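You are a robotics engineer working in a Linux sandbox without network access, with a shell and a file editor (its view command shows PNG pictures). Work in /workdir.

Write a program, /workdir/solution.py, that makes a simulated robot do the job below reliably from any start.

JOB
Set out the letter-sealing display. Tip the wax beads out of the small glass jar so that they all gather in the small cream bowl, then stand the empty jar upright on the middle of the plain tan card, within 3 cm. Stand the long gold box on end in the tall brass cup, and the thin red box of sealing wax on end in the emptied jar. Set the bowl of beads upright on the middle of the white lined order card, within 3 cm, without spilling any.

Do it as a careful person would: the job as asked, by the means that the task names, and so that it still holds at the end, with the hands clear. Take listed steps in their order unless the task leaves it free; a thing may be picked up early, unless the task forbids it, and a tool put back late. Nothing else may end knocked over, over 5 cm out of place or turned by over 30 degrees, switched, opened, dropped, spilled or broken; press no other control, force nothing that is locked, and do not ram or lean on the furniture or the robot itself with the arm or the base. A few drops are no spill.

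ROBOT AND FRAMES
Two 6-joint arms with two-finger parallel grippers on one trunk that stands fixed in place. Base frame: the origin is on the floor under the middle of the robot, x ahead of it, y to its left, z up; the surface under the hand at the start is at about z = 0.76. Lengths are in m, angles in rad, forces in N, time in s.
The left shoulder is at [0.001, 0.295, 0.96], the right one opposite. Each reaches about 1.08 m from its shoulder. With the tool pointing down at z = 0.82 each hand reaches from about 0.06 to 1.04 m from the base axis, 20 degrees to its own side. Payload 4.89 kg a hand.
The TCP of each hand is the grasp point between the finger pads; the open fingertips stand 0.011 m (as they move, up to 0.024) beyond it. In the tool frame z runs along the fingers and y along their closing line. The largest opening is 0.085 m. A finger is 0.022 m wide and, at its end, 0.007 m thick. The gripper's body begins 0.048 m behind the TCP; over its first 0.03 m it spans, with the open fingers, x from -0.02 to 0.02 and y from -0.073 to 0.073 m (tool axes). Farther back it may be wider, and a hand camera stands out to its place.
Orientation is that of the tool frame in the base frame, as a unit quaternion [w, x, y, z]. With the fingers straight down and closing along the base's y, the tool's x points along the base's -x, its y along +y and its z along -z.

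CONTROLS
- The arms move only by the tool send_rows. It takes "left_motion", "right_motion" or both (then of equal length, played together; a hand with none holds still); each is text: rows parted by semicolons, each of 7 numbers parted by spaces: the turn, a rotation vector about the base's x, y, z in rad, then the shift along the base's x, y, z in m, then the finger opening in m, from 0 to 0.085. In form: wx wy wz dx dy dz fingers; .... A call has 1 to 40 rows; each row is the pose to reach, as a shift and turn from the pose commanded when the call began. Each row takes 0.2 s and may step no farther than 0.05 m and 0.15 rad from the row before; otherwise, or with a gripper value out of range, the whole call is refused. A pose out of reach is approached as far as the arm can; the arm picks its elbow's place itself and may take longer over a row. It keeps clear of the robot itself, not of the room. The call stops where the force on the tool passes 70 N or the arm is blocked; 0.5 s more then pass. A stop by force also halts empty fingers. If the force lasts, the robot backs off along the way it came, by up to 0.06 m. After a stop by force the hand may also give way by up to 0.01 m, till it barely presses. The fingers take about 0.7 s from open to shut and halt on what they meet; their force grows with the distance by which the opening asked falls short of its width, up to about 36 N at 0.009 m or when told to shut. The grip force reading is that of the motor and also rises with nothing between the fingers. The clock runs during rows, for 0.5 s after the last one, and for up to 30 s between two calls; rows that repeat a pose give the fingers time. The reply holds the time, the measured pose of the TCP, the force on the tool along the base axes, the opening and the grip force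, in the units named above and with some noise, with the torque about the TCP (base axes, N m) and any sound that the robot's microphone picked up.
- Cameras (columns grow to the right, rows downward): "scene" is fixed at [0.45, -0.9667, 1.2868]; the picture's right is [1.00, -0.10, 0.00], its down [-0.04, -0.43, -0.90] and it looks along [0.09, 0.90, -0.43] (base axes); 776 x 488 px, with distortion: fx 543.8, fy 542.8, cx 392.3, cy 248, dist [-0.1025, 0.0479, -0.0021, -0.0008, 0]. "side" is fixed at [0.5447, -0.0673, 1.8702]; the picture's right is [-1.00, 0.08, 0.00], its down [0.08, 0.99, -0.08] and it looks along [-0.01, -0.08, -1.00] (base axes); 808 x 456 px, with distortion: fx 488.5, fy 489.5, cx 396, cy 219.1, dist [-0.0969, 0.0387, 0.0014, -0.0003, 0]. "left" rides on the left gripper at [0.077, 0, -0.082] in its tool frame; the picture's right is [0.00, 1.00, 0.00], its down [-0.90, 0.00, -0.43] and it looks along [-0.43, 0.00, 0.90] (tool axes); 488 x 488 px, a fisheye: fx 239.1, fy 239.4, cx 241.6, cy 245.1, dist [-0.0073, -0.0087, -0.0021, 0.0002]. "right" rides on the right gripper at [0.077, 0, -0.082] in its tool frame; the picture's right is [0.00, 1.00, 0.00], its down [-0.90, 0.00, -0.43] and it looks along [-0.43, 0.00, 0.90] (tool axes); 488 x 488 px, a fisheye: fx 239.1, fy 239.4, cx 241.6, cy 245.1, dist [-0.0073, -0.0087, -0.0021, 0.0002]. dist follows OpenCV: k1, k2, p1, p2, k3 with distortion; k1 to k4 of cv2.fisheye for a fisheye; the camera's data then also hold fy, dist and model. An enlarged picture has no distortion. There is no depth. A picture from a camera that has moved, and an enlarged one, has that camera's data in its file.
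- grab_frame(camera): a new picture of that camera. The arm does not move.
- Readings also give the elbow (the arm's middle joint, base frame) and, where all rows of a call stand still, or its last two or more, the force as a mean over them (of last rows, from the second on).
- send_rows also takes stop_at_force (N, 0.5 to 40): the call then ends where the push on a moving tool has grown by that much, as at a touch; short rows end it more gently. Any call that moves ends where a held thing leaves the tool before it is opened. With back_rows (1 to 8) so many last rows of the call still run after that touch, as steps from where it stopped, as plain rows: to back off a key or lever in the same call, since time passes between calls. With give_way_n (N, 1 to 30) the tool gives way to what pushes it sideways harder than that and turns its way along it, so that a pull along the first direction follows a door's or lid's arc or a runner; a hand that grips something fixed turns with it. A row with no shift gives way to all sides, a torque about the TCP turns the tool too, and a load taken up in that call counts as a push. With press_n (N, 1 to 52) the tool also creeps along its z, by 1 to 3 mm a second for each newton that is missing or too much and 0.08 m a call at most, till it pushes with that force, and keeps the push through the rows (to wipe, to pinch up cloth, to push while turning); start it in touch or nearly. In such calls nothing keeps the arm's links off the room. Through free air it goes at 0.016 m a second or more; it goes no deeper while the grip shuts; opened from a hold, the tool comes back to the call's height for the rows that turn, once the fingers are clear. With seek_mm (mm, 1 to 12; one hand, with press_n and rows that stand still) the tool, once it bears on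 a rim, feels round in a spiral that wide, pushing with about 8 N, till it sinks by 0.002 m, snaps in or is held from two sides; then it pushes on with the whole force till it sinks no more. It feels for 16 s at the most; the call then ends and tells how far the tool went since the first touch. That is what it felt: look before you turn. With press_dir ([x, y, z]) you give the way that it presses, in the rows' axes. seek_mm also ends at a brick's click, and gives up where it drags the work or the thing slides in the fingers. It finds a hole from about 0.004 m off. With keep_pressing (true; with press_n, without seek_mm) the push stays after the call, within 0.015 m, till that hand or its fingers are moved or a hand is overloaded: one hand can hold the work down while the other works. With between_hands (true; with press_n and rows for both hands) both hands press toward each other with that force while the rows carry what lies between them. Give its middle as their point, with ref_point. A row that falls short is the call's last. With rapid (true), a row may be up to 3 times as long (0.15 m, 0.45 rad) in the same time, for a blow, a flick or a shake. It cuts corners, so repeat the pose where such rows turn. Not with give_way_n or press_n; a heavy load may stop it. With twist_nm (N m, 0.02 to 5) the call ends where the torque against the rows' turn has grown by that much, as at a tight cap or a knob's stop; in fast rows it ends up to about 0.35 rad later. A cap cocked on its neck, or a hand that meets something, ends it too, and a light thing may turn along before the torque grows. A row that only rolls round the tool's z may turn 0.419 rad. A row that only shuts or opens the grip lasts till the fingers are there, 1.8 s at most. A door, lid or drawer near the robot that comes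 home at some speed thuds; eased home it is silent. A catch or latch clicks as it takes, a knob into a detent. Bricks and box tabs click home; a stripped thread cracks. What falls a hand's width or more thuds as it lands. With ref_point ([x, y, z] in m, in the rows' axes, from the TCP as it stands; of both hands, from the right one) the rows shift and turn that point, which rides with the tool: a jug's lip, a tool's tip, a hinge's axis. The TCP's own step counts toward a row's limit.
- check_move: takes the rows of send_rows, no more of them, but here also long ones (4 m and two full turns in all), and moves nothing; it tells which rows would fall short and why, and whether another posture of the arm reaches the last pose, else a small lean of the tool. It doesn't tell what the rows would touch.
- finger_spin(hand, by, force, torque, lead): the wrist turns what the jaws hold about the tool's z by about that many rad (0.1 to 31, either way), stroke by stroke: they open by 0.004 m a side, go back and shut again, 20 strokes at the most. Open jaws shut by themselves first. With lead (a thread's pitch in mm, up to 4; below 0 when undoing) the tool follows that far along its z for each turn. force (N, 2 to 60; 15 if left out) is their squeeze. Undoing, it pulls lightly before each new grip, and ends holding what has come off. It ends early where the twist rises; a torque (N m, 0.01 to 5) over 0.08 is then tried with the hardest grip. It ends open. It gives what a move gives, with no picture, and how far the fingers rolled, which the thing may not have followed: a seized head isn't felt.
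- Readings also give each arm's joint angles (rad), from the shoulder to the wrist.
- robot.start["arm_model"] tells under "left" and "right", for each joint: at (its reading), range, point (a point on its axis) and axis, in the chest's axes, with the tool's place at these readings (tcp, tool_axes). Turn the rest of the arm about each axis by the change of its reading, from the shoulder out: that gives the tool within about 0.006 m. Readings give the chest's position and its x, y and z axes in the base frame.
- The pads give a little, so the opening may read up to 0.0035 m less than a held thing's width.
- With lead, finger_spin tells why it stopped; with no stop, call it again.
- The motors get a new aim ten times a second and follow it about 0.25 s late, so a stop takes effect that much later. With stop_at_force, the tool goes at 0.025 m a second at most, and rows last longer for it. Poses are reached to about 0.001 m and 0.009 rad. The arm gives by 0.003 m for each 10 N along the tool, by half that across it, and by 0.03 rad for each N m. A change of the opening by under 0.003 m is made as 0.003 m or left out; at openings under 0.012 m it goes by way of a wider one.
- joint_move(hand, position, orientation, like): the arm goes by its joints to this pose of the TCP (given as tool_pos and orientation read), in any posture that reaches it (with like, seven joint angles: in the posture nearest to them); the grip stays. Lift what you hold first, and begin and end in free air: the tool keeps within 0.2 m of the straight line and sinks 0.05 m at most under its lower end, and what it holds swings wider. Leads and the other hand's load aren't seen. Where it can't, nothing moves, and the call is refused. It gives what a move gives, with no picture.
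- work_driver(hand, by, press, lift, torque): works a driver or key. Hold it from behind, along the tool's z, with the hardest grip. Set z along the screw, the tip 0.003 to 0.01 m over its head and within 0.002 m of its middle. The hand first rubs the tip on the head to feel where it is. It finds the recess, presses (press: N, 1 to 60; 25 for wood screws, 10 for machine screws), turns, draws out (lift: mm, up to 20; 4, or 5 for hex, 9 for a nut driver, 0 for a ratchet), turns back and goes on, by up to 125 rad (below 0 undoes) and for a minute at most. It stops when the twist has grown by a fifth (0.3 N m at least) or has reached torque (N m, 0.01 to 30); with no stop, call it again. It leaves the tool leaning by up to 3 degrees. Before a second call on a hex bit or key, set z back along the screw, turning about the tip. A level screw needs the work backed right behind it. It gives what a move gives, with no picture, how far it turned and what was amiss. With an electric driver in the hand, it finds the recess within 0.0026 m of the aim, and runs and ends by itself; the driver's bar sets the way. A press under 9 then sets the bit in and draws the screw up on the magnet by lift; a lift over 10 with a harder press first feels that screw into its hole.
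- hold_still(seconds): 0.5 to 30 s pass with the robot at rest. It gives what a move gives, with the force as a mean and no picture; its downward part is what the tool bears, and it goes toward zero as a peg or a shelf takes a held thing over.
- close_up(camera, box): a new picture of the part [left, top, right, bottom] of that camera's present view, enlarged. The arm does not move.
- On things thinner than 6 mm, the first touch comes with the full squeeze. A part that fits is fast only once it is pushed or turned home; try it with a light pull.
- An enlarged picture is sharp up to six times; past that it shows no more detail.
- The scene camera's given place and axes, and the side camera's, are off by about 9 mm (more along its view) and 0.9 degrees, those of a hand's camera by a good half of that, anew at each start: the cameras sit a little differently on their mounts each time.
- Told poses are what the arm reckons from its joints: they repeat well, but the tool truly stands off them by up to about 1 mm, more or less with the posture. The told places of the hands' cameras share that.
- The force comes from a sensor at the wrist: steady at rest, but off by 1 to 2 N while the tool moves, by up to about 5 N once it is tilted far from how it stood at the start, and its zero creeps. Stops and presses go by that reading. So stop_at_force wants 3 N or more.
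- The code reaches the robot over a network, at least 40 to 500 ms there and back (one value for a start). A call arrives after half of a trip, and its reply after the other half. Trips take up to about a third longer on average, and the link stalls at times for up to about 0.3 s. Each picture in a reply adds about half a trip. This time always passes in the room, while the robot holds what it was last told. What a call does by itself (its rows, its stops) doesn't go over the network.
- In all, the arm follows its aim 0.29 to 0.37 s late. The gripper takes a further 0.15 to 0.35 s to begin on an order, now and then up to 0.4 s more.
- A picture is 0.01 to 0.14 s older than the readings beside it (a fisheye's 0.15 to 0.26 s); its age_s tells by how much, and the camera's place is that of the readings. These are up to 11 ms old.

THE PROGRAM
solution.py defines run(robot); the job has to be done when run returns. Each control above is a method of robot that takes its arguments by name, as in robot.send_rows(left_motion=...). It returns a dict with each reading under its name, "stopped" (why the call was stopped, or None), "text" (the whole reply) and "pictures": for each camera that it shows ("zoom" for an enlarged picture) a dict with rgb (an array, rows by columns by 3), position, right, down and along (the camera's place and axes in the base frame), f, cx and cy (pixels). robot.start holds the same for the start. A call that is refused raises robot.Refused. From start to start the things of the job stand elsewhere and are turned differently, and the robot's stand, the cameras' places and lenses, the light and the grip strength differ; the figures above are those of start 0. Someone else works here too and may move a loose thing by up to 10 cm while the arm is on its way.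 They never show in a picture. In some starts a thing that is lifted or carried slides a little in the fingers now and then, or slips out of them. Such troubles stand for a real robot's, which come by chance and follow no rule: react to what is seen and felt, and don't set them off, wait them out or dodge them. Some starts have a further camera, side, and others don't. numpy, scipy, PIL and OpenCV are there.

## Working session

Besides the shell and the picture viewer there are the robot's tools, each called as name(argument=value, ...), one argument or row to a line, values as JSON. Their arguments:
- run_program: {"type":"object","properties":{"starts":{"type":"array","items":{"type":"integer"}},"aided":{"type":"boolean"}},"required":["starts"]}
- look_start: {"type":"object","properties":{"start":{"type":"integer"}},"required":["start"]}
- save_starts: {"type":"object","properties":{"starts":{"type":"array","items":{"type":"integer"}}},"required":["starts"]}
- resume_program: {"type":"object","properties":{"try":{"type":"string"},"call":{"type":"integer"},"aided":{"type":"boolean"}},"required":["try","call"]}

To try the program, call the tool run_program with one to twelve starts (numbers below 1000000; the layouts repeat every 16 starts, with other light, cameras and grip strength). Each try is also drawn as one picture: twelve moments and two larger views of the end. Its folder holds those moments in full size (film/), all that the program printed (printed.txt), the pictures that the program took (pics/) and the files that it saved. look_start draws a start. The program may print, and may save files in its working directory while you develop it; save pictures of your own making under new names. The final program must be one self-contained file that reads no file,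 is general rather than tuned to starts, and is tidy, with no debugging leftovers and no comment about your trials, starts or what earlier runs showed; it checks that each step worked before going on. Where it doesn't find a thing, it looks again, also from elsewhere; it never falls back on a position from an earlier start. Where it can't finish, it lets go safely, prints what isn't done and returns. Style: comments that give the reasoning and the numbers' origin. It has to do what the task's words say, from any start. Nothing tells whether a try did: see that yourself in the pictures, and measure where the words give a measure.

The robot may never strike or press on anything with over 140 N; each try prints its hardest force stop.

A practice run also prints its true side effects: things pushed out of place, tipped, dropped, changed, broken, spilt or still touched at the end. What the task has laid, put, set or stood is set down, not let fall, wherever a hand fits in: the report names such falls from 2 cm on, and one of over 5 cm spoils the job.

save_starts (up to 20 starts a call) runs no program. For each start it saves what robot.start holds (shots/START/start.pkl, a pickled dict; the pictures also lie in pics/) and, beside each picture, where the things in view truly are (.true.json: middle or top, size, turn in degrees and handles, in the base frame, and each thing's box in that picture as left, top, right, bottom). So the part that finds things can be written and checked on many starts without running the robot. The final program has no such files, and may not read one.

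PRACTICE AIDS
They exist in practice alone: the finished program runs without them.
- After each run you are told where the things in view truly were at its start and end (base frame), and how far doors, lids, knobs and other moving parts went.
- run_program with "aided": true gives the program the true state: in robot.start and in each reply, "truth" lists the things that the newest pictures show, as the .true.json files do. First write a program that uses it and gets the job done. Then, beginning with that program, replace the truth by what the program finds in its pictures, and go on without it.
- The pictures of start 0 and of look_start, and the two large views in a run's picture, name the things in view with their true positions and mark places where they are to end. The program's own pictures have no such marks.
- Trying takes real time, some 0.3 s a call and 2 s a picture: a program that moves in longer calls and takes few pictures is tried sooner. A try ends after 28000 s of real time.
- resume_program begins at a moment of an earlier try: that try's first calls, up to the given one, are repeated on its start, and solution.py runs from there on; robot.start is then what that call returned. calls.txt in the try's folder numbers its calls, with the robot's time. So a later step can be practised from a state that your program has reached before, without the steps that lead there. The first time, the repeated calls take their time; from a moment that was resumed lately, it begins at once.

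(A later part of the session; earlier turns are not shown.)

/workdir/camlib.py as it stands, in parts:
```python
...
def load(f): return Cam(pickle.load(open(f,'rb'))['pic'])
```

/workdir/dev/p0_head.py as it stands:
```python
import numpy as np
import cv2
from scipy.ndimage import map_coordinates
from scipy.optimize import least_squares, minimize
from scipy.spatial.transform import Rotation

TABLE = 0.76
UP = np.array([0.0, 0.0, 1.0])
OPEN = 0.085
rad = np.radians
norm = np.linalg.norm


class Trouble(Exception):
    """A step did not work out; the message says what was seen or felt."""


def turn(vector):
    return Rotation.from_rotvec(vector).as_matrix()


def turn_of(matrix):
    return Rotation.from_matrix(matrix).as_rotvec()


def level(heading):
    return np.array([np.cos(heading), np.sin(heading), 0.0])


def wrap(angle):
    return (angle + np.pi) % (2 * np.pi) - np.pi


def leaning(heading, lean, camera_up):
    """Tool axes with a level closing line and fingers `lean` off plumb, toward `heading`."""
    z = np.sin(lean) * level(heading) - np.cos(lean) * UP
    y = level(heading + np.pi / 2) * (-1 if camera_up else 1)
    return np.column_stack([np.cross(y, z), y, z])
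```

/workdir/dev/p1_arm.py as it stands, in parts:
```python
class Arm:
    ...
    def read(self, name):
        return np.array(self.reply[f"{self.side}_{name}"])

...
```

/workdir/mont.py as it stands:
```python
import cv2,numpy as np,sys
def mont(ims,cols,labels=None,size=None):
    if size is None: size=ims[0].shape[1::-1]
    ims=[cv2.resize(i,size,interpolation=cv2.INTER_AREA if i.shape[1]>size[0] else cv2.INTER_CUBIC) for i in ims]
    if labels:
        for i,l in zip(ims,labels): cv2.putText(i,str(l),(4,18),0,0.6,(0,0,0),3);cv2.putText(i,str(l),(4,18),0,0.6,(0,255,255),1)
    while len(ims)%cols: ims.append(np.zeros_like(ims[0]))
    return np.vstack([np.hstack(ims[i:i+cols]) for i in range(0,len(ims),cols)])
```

run_program(
  starts=[1],
)

```text
start 1: the program ran to its end; ended at 126 s after 81 calls; force stops 0; side effects: none; picture: runs/003_start1/film.png
truly, at the start (base frame, m): wax bead jar middle [0.372, -0.21, 0.802], turned 49.0 degrees; small bowl middle [0.371, 0.079, 0.784], turned 124.0 degrees; kraft card middle [0.5, 0.08, 0.76], turned -93.0 degrees; gold sticker box middle [0.817, 0.133, 0.775], turned -92.0 degrees; brass cup top [0.974, -0.027, 0.764], turned -90.0 degrees; sealing wax box middle [0.812, 0.172, 0.783], turned -90.0 degrees; bead jar top [0.372, -0.21, 0.764], turned 49.0 degrees; order card middle [0.7, -0.155, 0.76], turned -88.0 degrees; sticker pack middle [0.582, 0.282, 0.825], turned -90.0 degrees; ink pad middle [0.54, -0.18, 0.768], turned -90.0 degrees; backing card middle [0.54, -0.31, 0.761], turned -92.0 degrees; sticker pack middle [0.609, 0.284, 0.822], turned -90.0 degrees; sticker pack middle [0.538, 0.305, 0.821], turned -90.0 degrees; sticker pack middle [0.524, 0.3, 0.819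], turned -90.0 degrees; small print middle [0.694, -0.32, 0.761], its own corners [[0.625, -0.278, 0.76], [0.628, -0.367, 0.76], [0.763, -0.363, 0.76], [0.76, -0.273, 0.76]], 100% lying open; sticker pack middle [0.496, 0.295, 0.817], turned -90.0 degrees
truly, at the end (base frame, m): wax bead jar middle [0.372, -0.21, 0.802], turned 49.0 degrees; small bowl middle [0.371, 0.079, 0.784], turned 124.0 degrees; kraft card middle [0.5, 0.08, 0.76], turned -93.0 degrees; gold sticker box middle [0.817, 0.133, 0.775], turned -92.0 degrees; brass cup top [0.974, -0.027, 0.764], turned -90.0 degrees; sealing wax box middle [0.812, 0.172, 0.783], turned -90.0 degrees; bead jar top [0.372, -0.21, 0.764], turned 49.0 degrees; order card middle [0.7, -0.155, 0.76], turned -88.0 degrees; sticker pack middle [0.496, 0.295, 0.817], turned -90.0 degrees; sticker pack middle [0.524, 0.3, 0.819], turned -90.0 degrees; sticker pack middle [0.538, 0.305, 0.821], turned -90.0 degrees; sticker pack middle [0.552, 0.313, 0.817], turned -90.0 degrees; sticker pack middle [0.566, 0.298, 0.817], turned -90.0 degrees; sticker pack middle [0.582, 0.282, 0.825], turned -90.0 degrees; wrapping cloth middle [0.339, -0.531, 0.76], its own corners [[0.183, -0.372, 0.761], [0.181, -0.675, 0.761], [0.485, -0.683, 0.761], [0.487, -0.381, 0.761]], 100% lying open; sticker pack middle [0.595, 0.295, 0.819], turned -90.0 degrees
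truly, parts that move: stamp frame slides from 0 (shut) to 14 (open) mm: -0 at the start, -0 to -0 on the way, -0 at the end
216 -0.167  1.915  1.748  1.571  0.216] [ 0.216 -0.169  0.     1.916  1.749  1.571  0.216] 0.0008 0.0020 | 0.0008 0.0000 [0.  0.  0.3] 61.0
left 1 None [0.649 0.384 1.376 1.76  1.571 0.3  ] [0.649 0.382 0.    1.382 1.768 1.573 0.302] 0.0007 0.0042 | 0.0008 0.0042 [-0.1  0.3  0. ] 65.4
left 2 None [0.222 0.375 1.457 2.003 1.609 0.218] [0.222 0.375 0.    1.457 2.002 1.609 0.218] 0.0002 0.0023 | 0.0004 0.0003 [ 0.1 -1.   0.1] 69.7
left 3 None [0.246 0.49  1.375 1.891 1.223 1.647] [0.248 0.49  0.    1.372 1.887 1.225 1.651] 0.0006 0.0058 | 0.0005 0.0039 [-0.5  0.6 -0.5] 75.0
left 4 None [0.21  0.397 1.632 2.456 1.258 2.547] [0.211 0.396 0.    1.632 2.454 1.262 2.545] 0.0004 0.0051 | 0.0005 0.0047 [ 0.2  0.2 -1.5] 79.4
left 5 None [0.21  0.734 1.139 2.3   1.258 2.547] [0.211 0.735 0.    1.138 2.297 1.26  2.543] 0.0004 0.0064 | 0.0005 0.0047 [ 0.3  0.2 -1.3] 83.0
left 6 None [0.024 0.581 1.449 2.499 1.164 2.479] [0.024 0.581 0.    1.447 2.496 1.166 2.478] 0.0006 0.0020 | 0.0004 0.0026 [ 0.5 -0.1 -1.8] 86.6
left 7 None [-0.152  0.084  2.     2.103  0.873  1.601] [-0.15   0.082  0.     2.004  2.112  0.874  1.604] 0.0006 0.0070 | 0.0006 0.0043 [ 0.   1.1 -1.9] 90.8
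left 8 None [ 0.506  0.46   1.397  1.801  1.915 -1.404] [ 0.506  0.461  0.     1.396  1.798  1.913 -1.407] 0.0006 0.0027 | 0.0006 0.0031 [-0.2 -1.1  0.9] 100.0
left 9 None [ 0.377  0.738  1.193  2.469  1.876 -2.675] [ 0.379  0.738  0.     1.196  2.473  1.878 -2.669] 0.0002 0.0045 | 0.0002 0.0058 [ 0.7 -1.5 -1.3] 104.8
['stopped', 'text', 'taken', 'pictures']
{'stopped': None, 'text': 'right hand would fall short: row 2 (row 2: joint 3 at its end (1 is at the shoulder); short by 0.355 m and 0.0 rad; no clear posture reaches the last pose from here)', 'right hand would fall short': 'row 2 (row 2: joint 3 at its end (1 is at the shoulder); short by 0.355 m and 0.0 rad; no clear posture reaches the last pose from here)', 'pictures': {}}
{'stopped': None, 'text': 'every row is in reach', 'every row is in reach': '', 'pictures': {}}
{'stopped': None, 'text': "right hand would fall short: row 1, 2 (row 1: the arm would meet the robot's body; short by 0.066 m and 0.0 rad; no clear posture reaches the last pose from here)", 'right hand would fall short': "row 1, 2 (row 1: the arm would meet the robot's body; short by 0.066 m and 0.0 rad; no clear posture reaches the last pose from here)", 'pictures': {}}
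0.06 0.0605 0.1 114.2
0.0605
0.04 0.0406 0.1 117.4
0.0406
0.02 0.0203 0.0 120.6
0.0203
0.0 0.0 28.6 124.1
0.0
```

```bash
cd /workdir; head -14 runs/003_start1/printed.txt; python3 -c "
import pickle
from mont import *
g=lambda n:pickle.load(open(f'runs/003_start1/{n}.pkl','rb'))['pic']['rgb'][...,::-1].copy()
ns=['right%d'%i for i in (0,1,2,3,5,6,9)]+['zright5','zright6','zright9','w40','w0']
cv2.imwrite('v/a.png',mont([g(n) for n in ns],4,ns))
"
```

```text
[ 0.06   -0.4198  0.9599] 0.4250101906295325 0.3920354024468219 0.13398411 0.10002264000000001 0.24205822999999999 [0.24357722 0.07628066 1.47797571 1.55425637 1.57079633 0.24357722] [0.244 0.075 0.    1.48  1.555 1.571 0.244]
[ 0.06   -0.4202  0.9599] 0.42503661453937436 0.39204451275612984 0.13398879 0.09997175000000004 0.24207018 [0.10417974 0.19886695 1.46052859 1.65939554 1.57079633 0.10417974] [0.105 0.199 0.    1.459 1.66  1.571 0.105]
right 0 None [ 0.217 -0.166  1.914  1.748  1.571  0.217] [ 0.215 -0.164  0.     1.913  1.747  1.571  0.216] 0.0006 0.0020 | 0.0009 0.0000 [0.7 0.3 0.3] 6.3
right 1 None [0.649 0.385 1.375 1.76  1.571 0.3  ] [0.649 0.387 0.    1.374 1.758 1.571 0.298] 0.0008 0.0060 | 0.0006 0.0038 [ 0.3 -0.2  0. ] 10.6
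right 2 None [0.222 0.375 1.457 2.002 1.609 0.219] [0.222 0.375 0.    1.456 2.004 1.611 0.222] 0.0006 0.0020 | 0.0003 0.0028 [-0.4  0.6  0.1] 14.9
right 3 None [0.247 0.49  1.374 1.891 1.223 1.648] [0.248 0.492 0.    1.368 1.883 1.227 1.644] 0.0003 0.0084 | 0.0001 0.0068 [ 0.2 -0.7 -0.1] 20.3
right 4 None [0.21  0.397 1.631 2.456 1.258 2.548] [0.211 0.398 0.    1.63  2.454 1.26  2.545] 0.0005 0.0034 | 0.0003 0.0034 [-0.3 -0.6 -0.3] 24.6
right 5 None [0.211 0.735 1.138 2.3   1.258 2.548] [0.211 0.735 0.    1.136 2.297 1.26  2.543] 0.0005 0.0056 | 0.0005 0.0034 [-0.8 -0.6  0. ] 28.2
right 6 None [0.025 0.581 1.448 2.499 1.164 2.48 ] [0.024 0.583 0.    1.442 2.485 1.162 2.477] 0.0007 0.0071 | 0.0008 0.0071 [-1.  -0.2  0.3] 32.1
right 7 None [-0.151  0.084  2.     2.103  0.873  1.602] [-0.15   0.086  0.     2.     2.105  0.871  1.599] 0.0006 0.0032 | 0.0007 0.0032 [-0.3 -1.  -0.7] 36.5
right 8 None [ 0.506  0.461  1.396  1.8    1.915 -1.404] [ 0.506  0.459  0.     1.401  1.808  1.915 -1.405] 0.0006 0.0033 | 0.0005 0.0054 [-0.4  0.5  0.4] 45.6
right 9 None [ 0.378  0.739  1.192  2.469  1.876 -2.674] [ 0.377  0.74   0.     1.189  2.464  1.874 -2.676] 0.0006 0.0045 | 0.0004 0.0045 [-1.  -0.5  0. ] 50.4
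['stopped', 'text', 'taken', 'pictures']
left 0 None [ 0.216 -0.167  1.915  1.748  1.571  0.216] [ 0.216 -0.169  0.     1.916  1.749  1.571  0.216] 0.0008 0.0020 | 0.0008 0.0000 [0.  0.  0.3] 61.0
```

View /workdir/v/a.png

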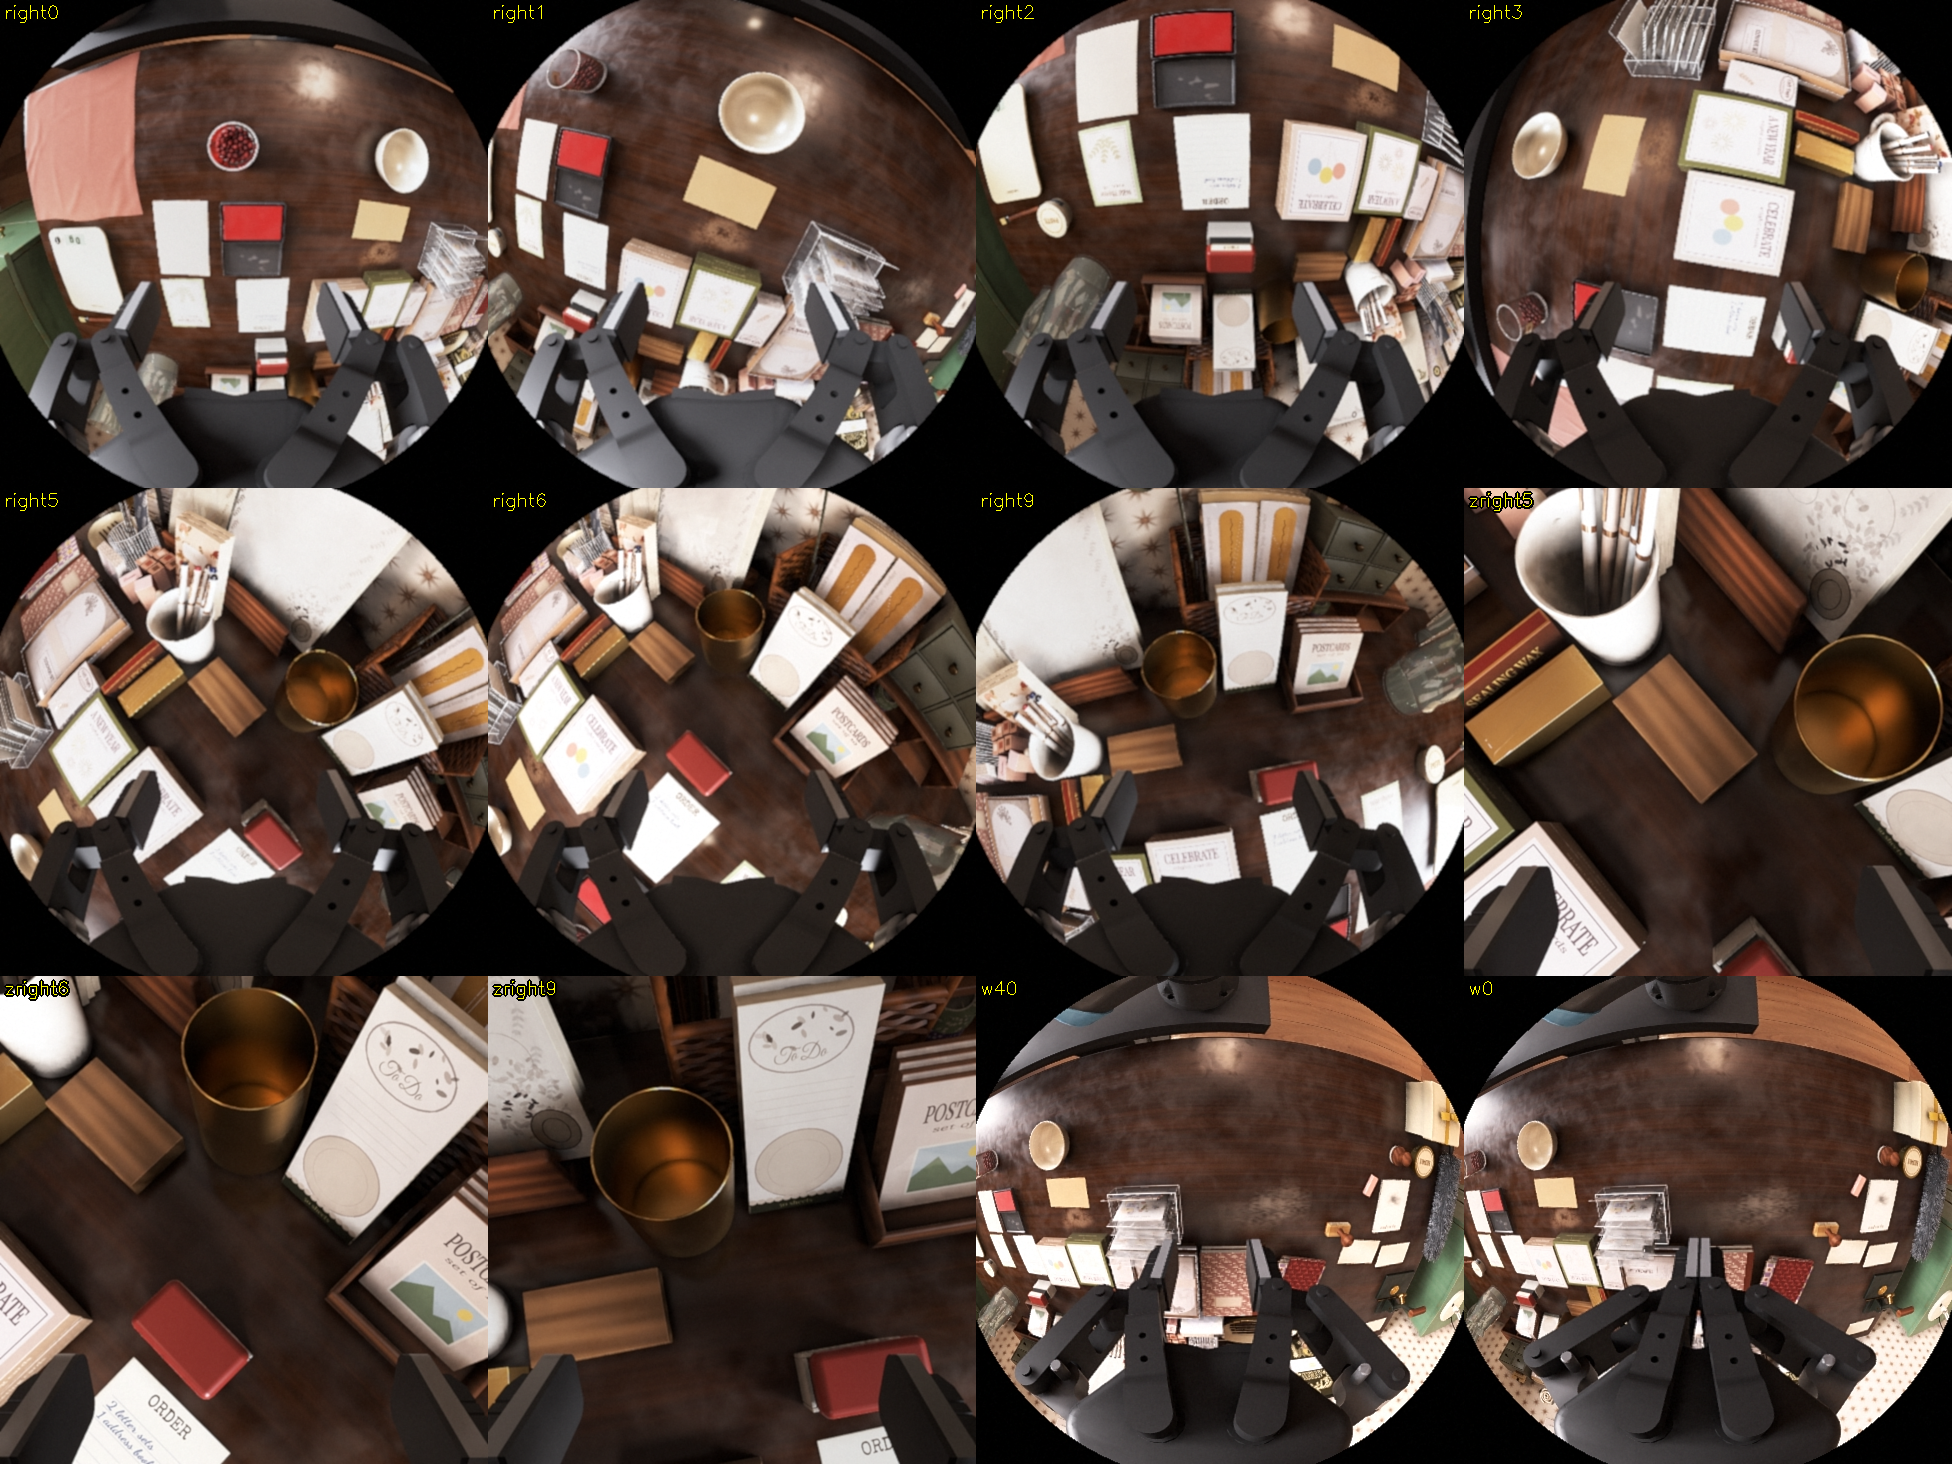

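```bash
cd /workdir; cat > dev/p2_view.py <<'E'

CAMERA_AT = np.array([0.077, 0.0, -0.082])
CAMERA_AXES = Rotation.from_rotvec([0, -np.arcsin(0.43), 0]).as_matrix() @ turn([0, 0, np.pi / 2])


class View:
    """One picture of a hand camera: fisheye, or enlarged and free of distortion."""

    def __init__(self, picture, mount=np.zeros(6), opening=OPEN):
        self.rgb = picture["rgb"]
        u, _, vt = np.linalg.svd(np.column_stack([picture["right"], picture["down"], picture["along"]]))
        self.told = np.array(picture["position"], float), u @ vt
        self.tool_axes = self.told[1] @ CAMERA_AXES.T
        self.tool_at = self.told[0] - self.tool_axes @ CAMERA_AT
        self.focal = np.array([picture["f"], picture.get("fy", picture["f"])])
        self.middle = np.array([picture["cx"], picture["cy"]])
        self.bend = np.array(picture["dist"]) if picture.get("model") == "fisheye" else None
        self.opening = opening
        self.set_mount(mount)

    def set_mount(self, mount):
        """Correct the told pose by a turn and a shift in the camera's own axes."""
        self.R = self.told[1] @ turn(mount[:3])
        self.eye = self.told[0] + self.told[1] @ mount[3:]

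    def stretch(self, angle):
        a2, k = angle * angle, self.bend
        return 1 + a2 * (k[0] + a2 * (k[1] + a2 * (k[2] + a2 * k[3])))

    def pixel(self, points):
        q = (points - self.eye) @ self.R
        if self.bend is None:
            return q[..., :2] / np.maximum(q[..., 2:], 1e-4) * self.focal + self.middle
        out = np.hypot(q[..., 0], q[..., 1]) + 1e-12
        angle = np.minimum(np.arctan2(out, q[..., 2]), 1.5)
        return q[..., :2] * (angle * self.stretch(angle) / out)[..., None] * self.focal + self.middle

    def own_ray(self, pixels):
        m = (np.asarray(pixels, float) - self.middle) / self.focal
        out = np.hypot(m[..., 0], m[..., 1]) + 1e-12
        angle = np.arctan(out)
        if self.bend is not None:
            for _ in range(8):
                angle = out / self.stretch(angle)
        return np.concatenate([m * (np.sin(angle) / out)[..., None], np.cos(angle)[..., None]], -1)

    def on_level(self, pixels, z):
        ray = self.own_ray(pixels) @ self.R.T
        return self.eye + ray * ((z - self.eye[2]) / ray[..., 2])[..., None]

E
cat > cal_test.py <<'E'
import pickle,sys,time,itertools
exec(open('dev/p0_head.py').read()); exec(open('dev/p2_view.py').read())
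np.set_printoptions(precision=4,suppress=True,linewidth=150)
def load(f,m=np.zeros(6)): return View(pickle.load(open(f,'rb'))['pic'],m)
def feats(v):
    sift=cv2.SIFT_create(contrastThreshold=0.015)
    g=cv2.cvtColor(v.rgb,cv2.COLOR_RGB2GRAY)
    yy,xx=np.mgrid[:488,:488]
    mask=((np.hypot(xx-244,yy-244)<232)&(yy<280)).astype(np.uint8)
    kp,d=sift.detectAndCompute(g,mask)
    d=np.sqrt(d/d.sum(1,keepdims=True))
    return v.own_ray(np.array([k.pt for k in kp])-0.25),d
def calib(vs,verbose=True):
    F=[feats(v) for v in vs]
    pairs=[]
    for i,j in itertools.combinations(range(len(vs)),2):
        s=F[i][1]@F[j][1].T
        a=s.argmax(1); mutual=s.argmax(0)[a]==np.arange(len(a))
        top=-np.partition(-s,1,axis=1)[:,:2]; d=np.sqrt(np.maximum(2-2*top,0))
        ok=mutual&(d[:,0]<0.85*d[:,1])
        for k in np.nonzero(ok)[0]: pairs.append((i,j,*F[i][0][k],*F[j][0][a[k]]))
    P=np.array(pairs); I=P[:,0].astype(int);J=P[:,1].astype(int)
    def geo(m):
        for v in vs: v.set_mount(m)
        Rs=np.array([v.R for v in vs]);E=np.array([v.eye for v in vs])
        a=np.einsum('nij,nj->ni',Rs[I],P[:,2:5]);b=np.einsum('nij,nj->ni',Rs[J],P[:,5:8]);d=E[J]-E[I]
        n=np.cross(a,b);nn=(n*n).sum(1)+1e-12
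        ta=(np.cross(d,b)*n).sum(1)/nn;tb=(np.cross(d,a)*n).sum(1)/nn
        return (d*n).sum(1)/np.sqrt(nn)/np.hypot(ta,tb), E[I]+a*ta[:,None]
    m=np.zeros(6)
    for lim in(.05,.015,.006,.004):
        e,X=geo(m); ok=(abs(e)<lim)&(X[:,2]>.72)&(X[:,2]<1.0)
        r=least_squares(lambda m:np.concatenate([geo(m)[0][ok]/.002,m/[.02,.02,.02,.01,.01,.01]*.5]),m,loss='soft_l1',f_scale=lim/.004/2,x_scale=.01); m=r.x
    e,X=geo(m)
    if verbose: print([len(f[0]) for f in F],len(P),ok.sum(),e[ok].std(),m,np.sqrt(np.diag(np.linalg.inv(r.jac.T@r.jac))))
    return m,X[ok]
if __name__=='__main__':
  for side in('right','left'):
    vs=[load(f'runs/003_start1/{side}{i}.pkl') for i in range(10)]
    t=time.time(); m,X=calib(vs); print(time.time()-t)
    np.save(f'v/m_{side}.npy',m)
    print(np.histogram(X[:,2],np.arange(.75,.83,.002))[0])
    for sub in([0,1,2,3,4],[5,6,7,8,9],[0,2,4,6,8],[1,3,5,7,9]): calib([vs[i] for i in sub])
    d=pickle.load(open(f'runs/003_start1/{side}3.pkl','rb'))['last']
    print(vs[3].tool_at,d[side+'_tool_pos'],turn_of(vs[3].tool_axes@Rotation.from_quat(np.roll(d[side+'_orientation'],-1)).as_matrix().T))
E
python3 cal_test.py
```

```text
[521, 495, 570, 763, 1086, 1034, 1066, 801, 605, 852] 3553 1771 0.001476687092352978 [-0.0041 -0.0035 -0.0001  0.0029  0.0025 -0.0045] [0.0006 0.0004 0.0003 0.0002 0.0002 0.0002]
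0.8745584487915039
[  7   5  19  22  53  79  68  30  25  17  23  11  14  11  33  37  38  16  23  21  26  23  30  22  41  38 137 154  58  36  23  19  21  27  16   9   7
   8   6]
[521, 495, 570, 763, 1086] 666 362 0.001488061164244474 [-0.0031 -0.0037 -0.0014  0.0032  0.0029 -0.0037] [0.0016 0.0009 0.0008 0.0005 0.0007 0.001 ]
[1034, 1066, 801, 605, 852] 1064 558 0.0015051222654650634 [-0.0042 -0.0042  0.0007  0.003   0.0028 -0.0014] [0.0011 0.0007 0.0007 0.0003 0.0004 0.0011]
[521, 570, 1086, 1066, 605] 744 363 0.0014246418457547097 [-0.0029 -0.0037  0.0008  0.0031  0.0031 -0.0047] [0.0017 0.0008 0.0009 0.0004 0.0006 0.0005]
[495, 763, 1034, 801, 852] 734 341 0.0014496040260057693 [-0.0035 -0.0034 -0.0011  0.0025  0.0028 -0.0038] [0.0015 0.001  0.0014 0.0005 0.0006 0.0014]
[ 0.6675 -0.0439  0.9959] [0.6678, -0.0436, 0.9967] [ 0.0009  0.0001 -0.0003]
[698, 807, 952, 736, 894, 845, 837, 1001, 913, 919] 3341 1522 0.0014999693142927692 [-0.0092  0.0001  0.0029  0.0041  0.0059 -0.0144] [0.0007 0.0004 0.0003 0.0002 0.0002 0.0002]
0.8213906288146973
[  6   6  16  36 108 209 103  73  27  22  20  29  19  19  25  47  18  20  19  20  26  13  17  19  19  26  31  85  36  24  12  17   7  10   7   8   4
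   3   7]
[698, 807, 952, 736, 894] 745 376 0.001624405386022438 [-0.0111 -0.0011  0.0021  0.0052  0.0056 -0.0162] [0.0017 0.0008 0.0009 0.0006 0.0009 0.0014]
[845, 837, 1001, 913, 919] 848 397 0.001452035926215266 [-0.008  -0.      0.0027  0.004   0.0062 -0.0143] [0.0012 0.0008 0.0008 0.0003 0.0005 0.0011]
[698, 952, 894, 837, 913] 703 307 0.001542098430531748 [-0.0109 -0.0006  0.0023  0.0046  0.0054 -0.015 ] [0.0015 0.0009 0.001  0.0005 0.0005 0.0006]
[807, 736, 845, 1001, 919] 671 268 0.0014408224057176277 [-0.0086  0.0003  0.004   0.0041  0.006  -0.0151] [0.0017 0.0011 0.0013 0.0005 0.0006 0.001 ]
[0.6671 0.0444 0.9948] [0.6672, 0.0436, 0.9967] [ 0.0013 -0.0001  0.    ]
```

```bash
cd /workdir; cat > m1.py <<'E'
from cal_test import *
from mont import mont
def ortho(v,c,z,half,res):
    n=int(2*half/res); g=(np.arange(n)-(n-1)/2)*res
    X,Y=np.meshgrid(c[0]-g,c[1]-g,indexing='ij')
    uv=v.pixel(np.stack([X,Y,np.full_like(X,z)],-1)).astype(np.float32)
    return cv2.remap(v.rgb,uv[...,0],uv[...,1],cv2.INTER_CUBIC)[...,::-1].copy()
m=np.load('v/m_right.npy');ml=np.load('v/m_left.npy')
V={n:load(f'runs/003_start1/{n}.pkl',m if 'right' in n else ml) for n in['zright5','zright6','zright9']+[f'{s}{i}' for s in('left','right') for i in range(10)]}
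def ridge(v,c,r,z,w=.0012):
    g=cv2.GaussianBlur(np.log(v.rgb.astype(np.float32).mean(2)+10),(0,0),.6)
    a=np.linspace(0,2*np.pi,180);o=[]
    for rr in(r-w*1.5,r,r+w*1.5):
        uv=v.pixel(np.stack([c[0]+rr*np.cos(a),c[1]+rr*np.sin(a),0*a+z],-1)); o.append(map_coordinates(g,uv.T[::-1],order=1))
    return np.clip(2*o[1]-o[0]-o[2],-.5,.8).mean()
if __name__=='__main__':
    vs=[V[n] for n in['zright5','zright6','zright9']]
    best=max((sum(ridge(v,(.974,-.027),r,z) for v in vs),r,z) for r in np.arange(.036,.05,.001) for z in np.arange(.84,.88,.001)); print(best)
    print(minimize(lambda x:-sum(ridge(v,x[:2],x[2],x[3]) for v in vs),[.974,-.027,*best[1:]],method='Nelder-Mead',options=dict(initial_simplex=np.array([.974,-.027,*best[1:]])+np.vstack([np.zeros(4),np.eye(4)*.001]))).x)
    ims=[ortho(v,(.974,-.027),best[2],.06,.0003) for v in vs]+[ortho(V['zright5'],(.974,-.027),.764,.06,.0003)]
    ims+=[ortho(V[n],(.371,.079),.809,.07,.00035) for n in('right0','right1','left0','left1')]
    ims+=[ortho(V[n],(.372,-.21),.845,.06,.0003) for n in('right0','right1','left1','right3')]
    cv2.imwrite('v/a.png',mont(ims,4))
    cv2.imwrite('v/b.png',mont([ortho(V[n],(.83,.08),.80,.2,.0005) for n in('left5','left6')],2))
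E
python3 m1.py
```

```text
(np.float32(1.4328892), np.float64(0.043000000000000003), np.float64(0.858))
[ 0.974  -0.0282  0.0426  0.8588]
```

View /workdir/v/a.png

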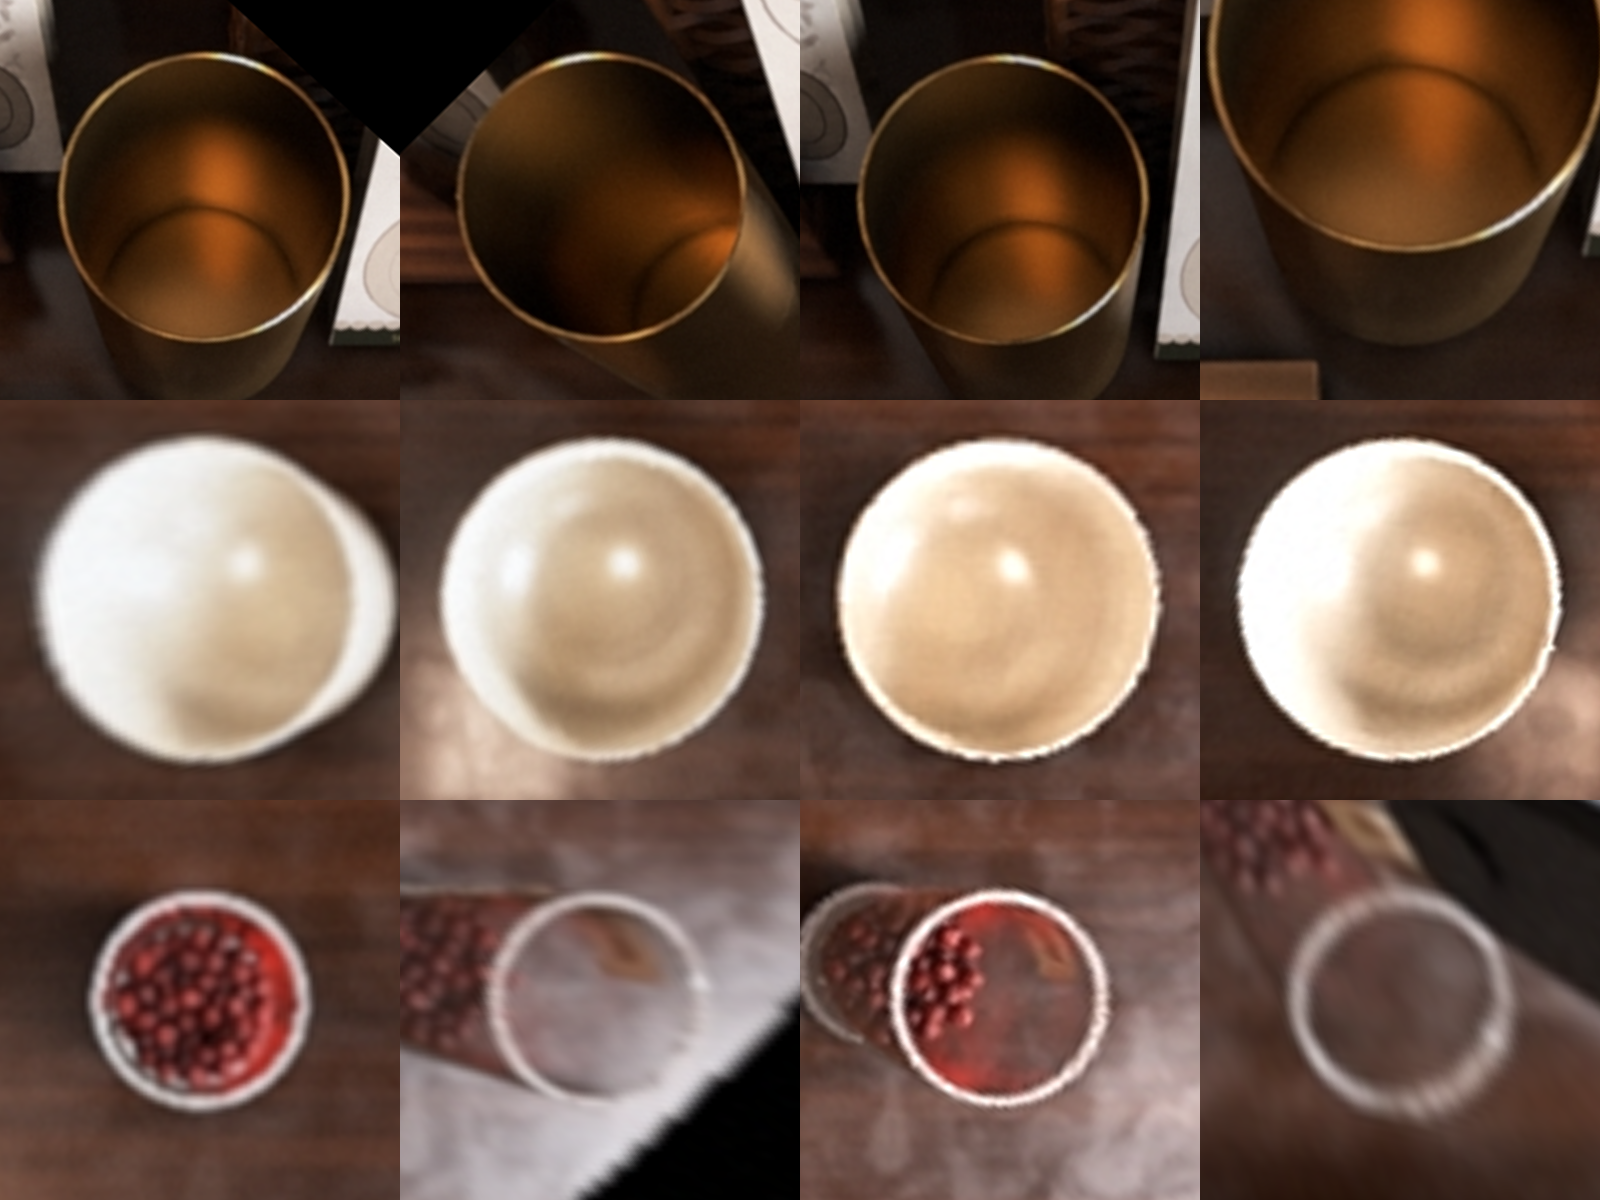

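View /workdir/v/b.png

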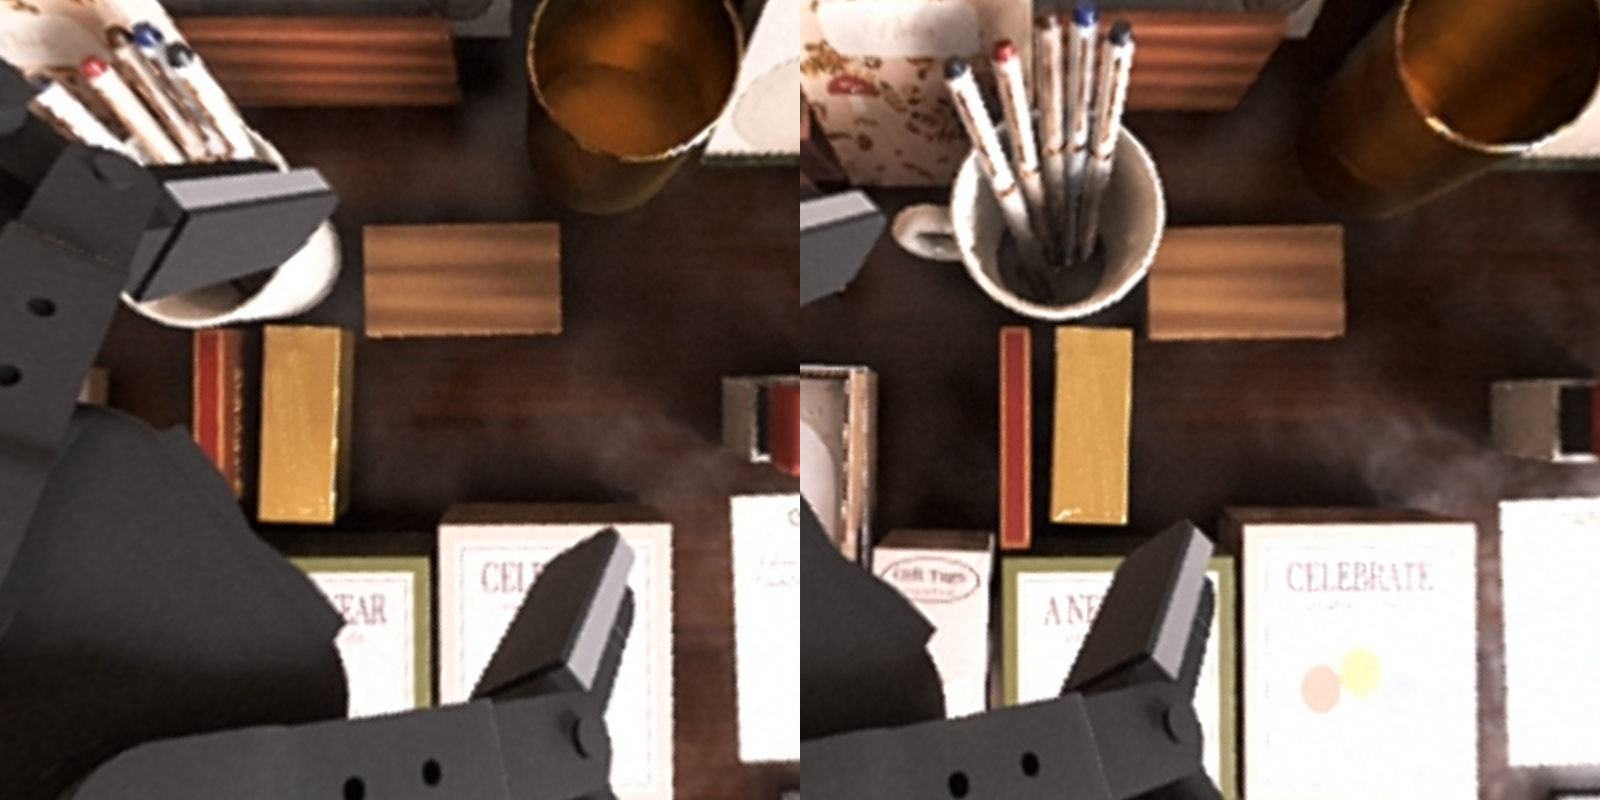

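```bash
cd /workdir; cat > m2.py <<'E'
from m1 import *
vs=[V[f'{s}{i}'] for s in('left','right') for i in range(10)]
def mask(v):
    yy,xx=np.mgrid[:488,:488]
    dx=abs(xx-244)
    return (np.hypot(xx-244,yy-244)<238)&((yy<275)|((dx<60)&(yy<375)))
t=time.time()
res=.004
X,Y=np.meshgrid(np.arange(1.1,.2,-res),np.arange(.5,-.5,-res),indexing='ij')
ims=[]
for v in vs:
    m=mask(v); g=v.rgb.astype(np.float32)
    b=g.max(2); lvl=np.percentile(b[m],25); hi=np.percentile(b[m],97)
    print(lvl,hi,end='; ')
    dark=cv2.dilate(b,np.ones((3,3)))<lvl+.3*(hi-lvl)
    ims.append(np.dstack([dark&m,m]).astype(np.float32))
H=np.full(X.shape,.76)
for z in np.arange(.765,.95,.008):
    S=np.zeros(X.shape+(2,),np.float32)
    for v,im in zip(vs,ims):
        uv=v.pixel(np.stack([X,Y,0*X+z],-1)).astype(np.float32)
        S+=cv2.remap(im,uv[...,0],uv[...,1],cv2.INTER_NEAREST)
    H[(S[...,0]<.5+.08*S[...,1])&(S[...,1]>=2)]=z
print(time.time()-t)
im=cv2.applyColorMap(np.clip((H-.76)/.19*255,0,255).astype(np.uint8),cv2.COLORMAP_TURBO)
cv2.imwrite('v/a.png',cv2.resize(im,None,fx=4,fy=4,interpolation=cv2.INTER_NEAREST))
def T(*a): return tri([V[n] for n,_ in a],[u for _,u in a])
E
python3 m2.py
```

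```text
74.0 255.0; 87.0 255.0; 90.0 255.0; 74.0 255.0; 71.0 255.0; 54.0 255.0; 58.0 255.0; 72.0 255.0; 68.0 255.0; 55.0 255.0; 75.0 232.0; 68.0 239.0; 62.0 241.0; 76.0 246.0; 64.0 228.0; 60.0 244.0; 61.0 255.0; 71.0 246.0; 68.0 255.0; 50.0 235.0; 1.7195463180541992
```

View /workdir/v/a.png

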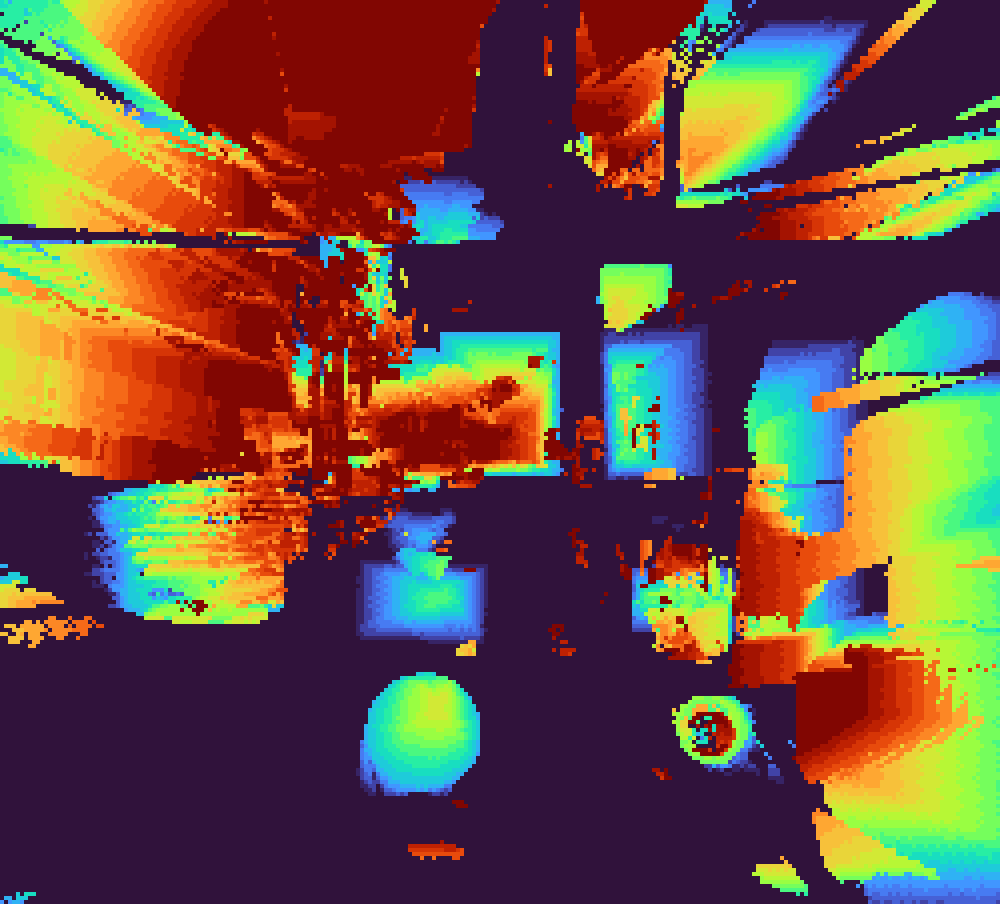

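```bash
cd /workdir; cat > m3.py <<'E'
from m1 import *
vs=[V[f'{s}{i}'] for s in('left','right') for i in (0,1,2,3,4,5,6,8,9)]
def mask(v):
    yy,xx=np.mgrid[:488,:488]
    dx=abs(xx-244)
    return (np.hypot(xx-244,yy-244)<238)&((yy<275)|((dx<60)&(yy<375)))
t=time.time()
res=.002
X,Y=np.meshgrid(np.arange(1.1,.2,-res),np.arange(.5,-.5,-res),indexing='ij')
ims=[]
for v in vs:
    g=cv2.GaussianBlur(np.sqrt(v.rgb.astype(np.float32)[...,:2].mean(2)),(0,0),.7)
    ims.append(np.dstack([g,mask(v)]).astype(np.float32))
Z=np.arange(.76,.94,.004); C=[]
box=lambda a:cv2.blur(a,(7,7))
for z in Z:
    # mean pairwise correlation via sums of normalised band-pass images
    S=np.zeros(X.shape,np.float32);Q=S.copy();W=S.copy();W2=S.copy()
    for v,im in zip(vs,ims):
        uv=v.pixel(np.stack([X[::5,::5]-2*res,Y[::5,::5]-2*res,0*X[::5,::5]+z],-1)).astype(np.float32)
        uv=cv2.resize(uv,X.shape[::-1])
        o=cv2.remap(im,uv[...,0],uv[...,1],cv2.INTER_LINEAR)
        w=(cv2.erode(o[...,1],np.ones((9,9)))>.99)&(np.hypot(X-v.eye[0],Y-v.eye[1])<.3)
        d=o[...,0]-box(o[...,0]); d=d/np.sqrt(box(d*d)+.15**2)*w
        S+=d;Q+=d*d;W+=w
    C.append(np.where(W>=3,box(S*S-Q)/np.maximum(W*(W-1),1),0))
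C=np.array(C); H=Z[C.argmax(0)]; conf=C.max(0)
print(time.time()-t)
outs=[]
for th in(.45,.6):
    im=cv2.applyColorMap(np.clip((H-.76)/.18*255,0,255).astype(np.uint8),cv2.COLORMAP_TURBO); im[conf<th]=128
    outs.append(cv2.resize(im,None,fx=2,fy=2,interpolation=cv2.INTER_NEAREST))
cv2.imwrite('v/a.png',np.hstack(outs))
E
python3 m3.py
```

```text
4.800106525421143
```

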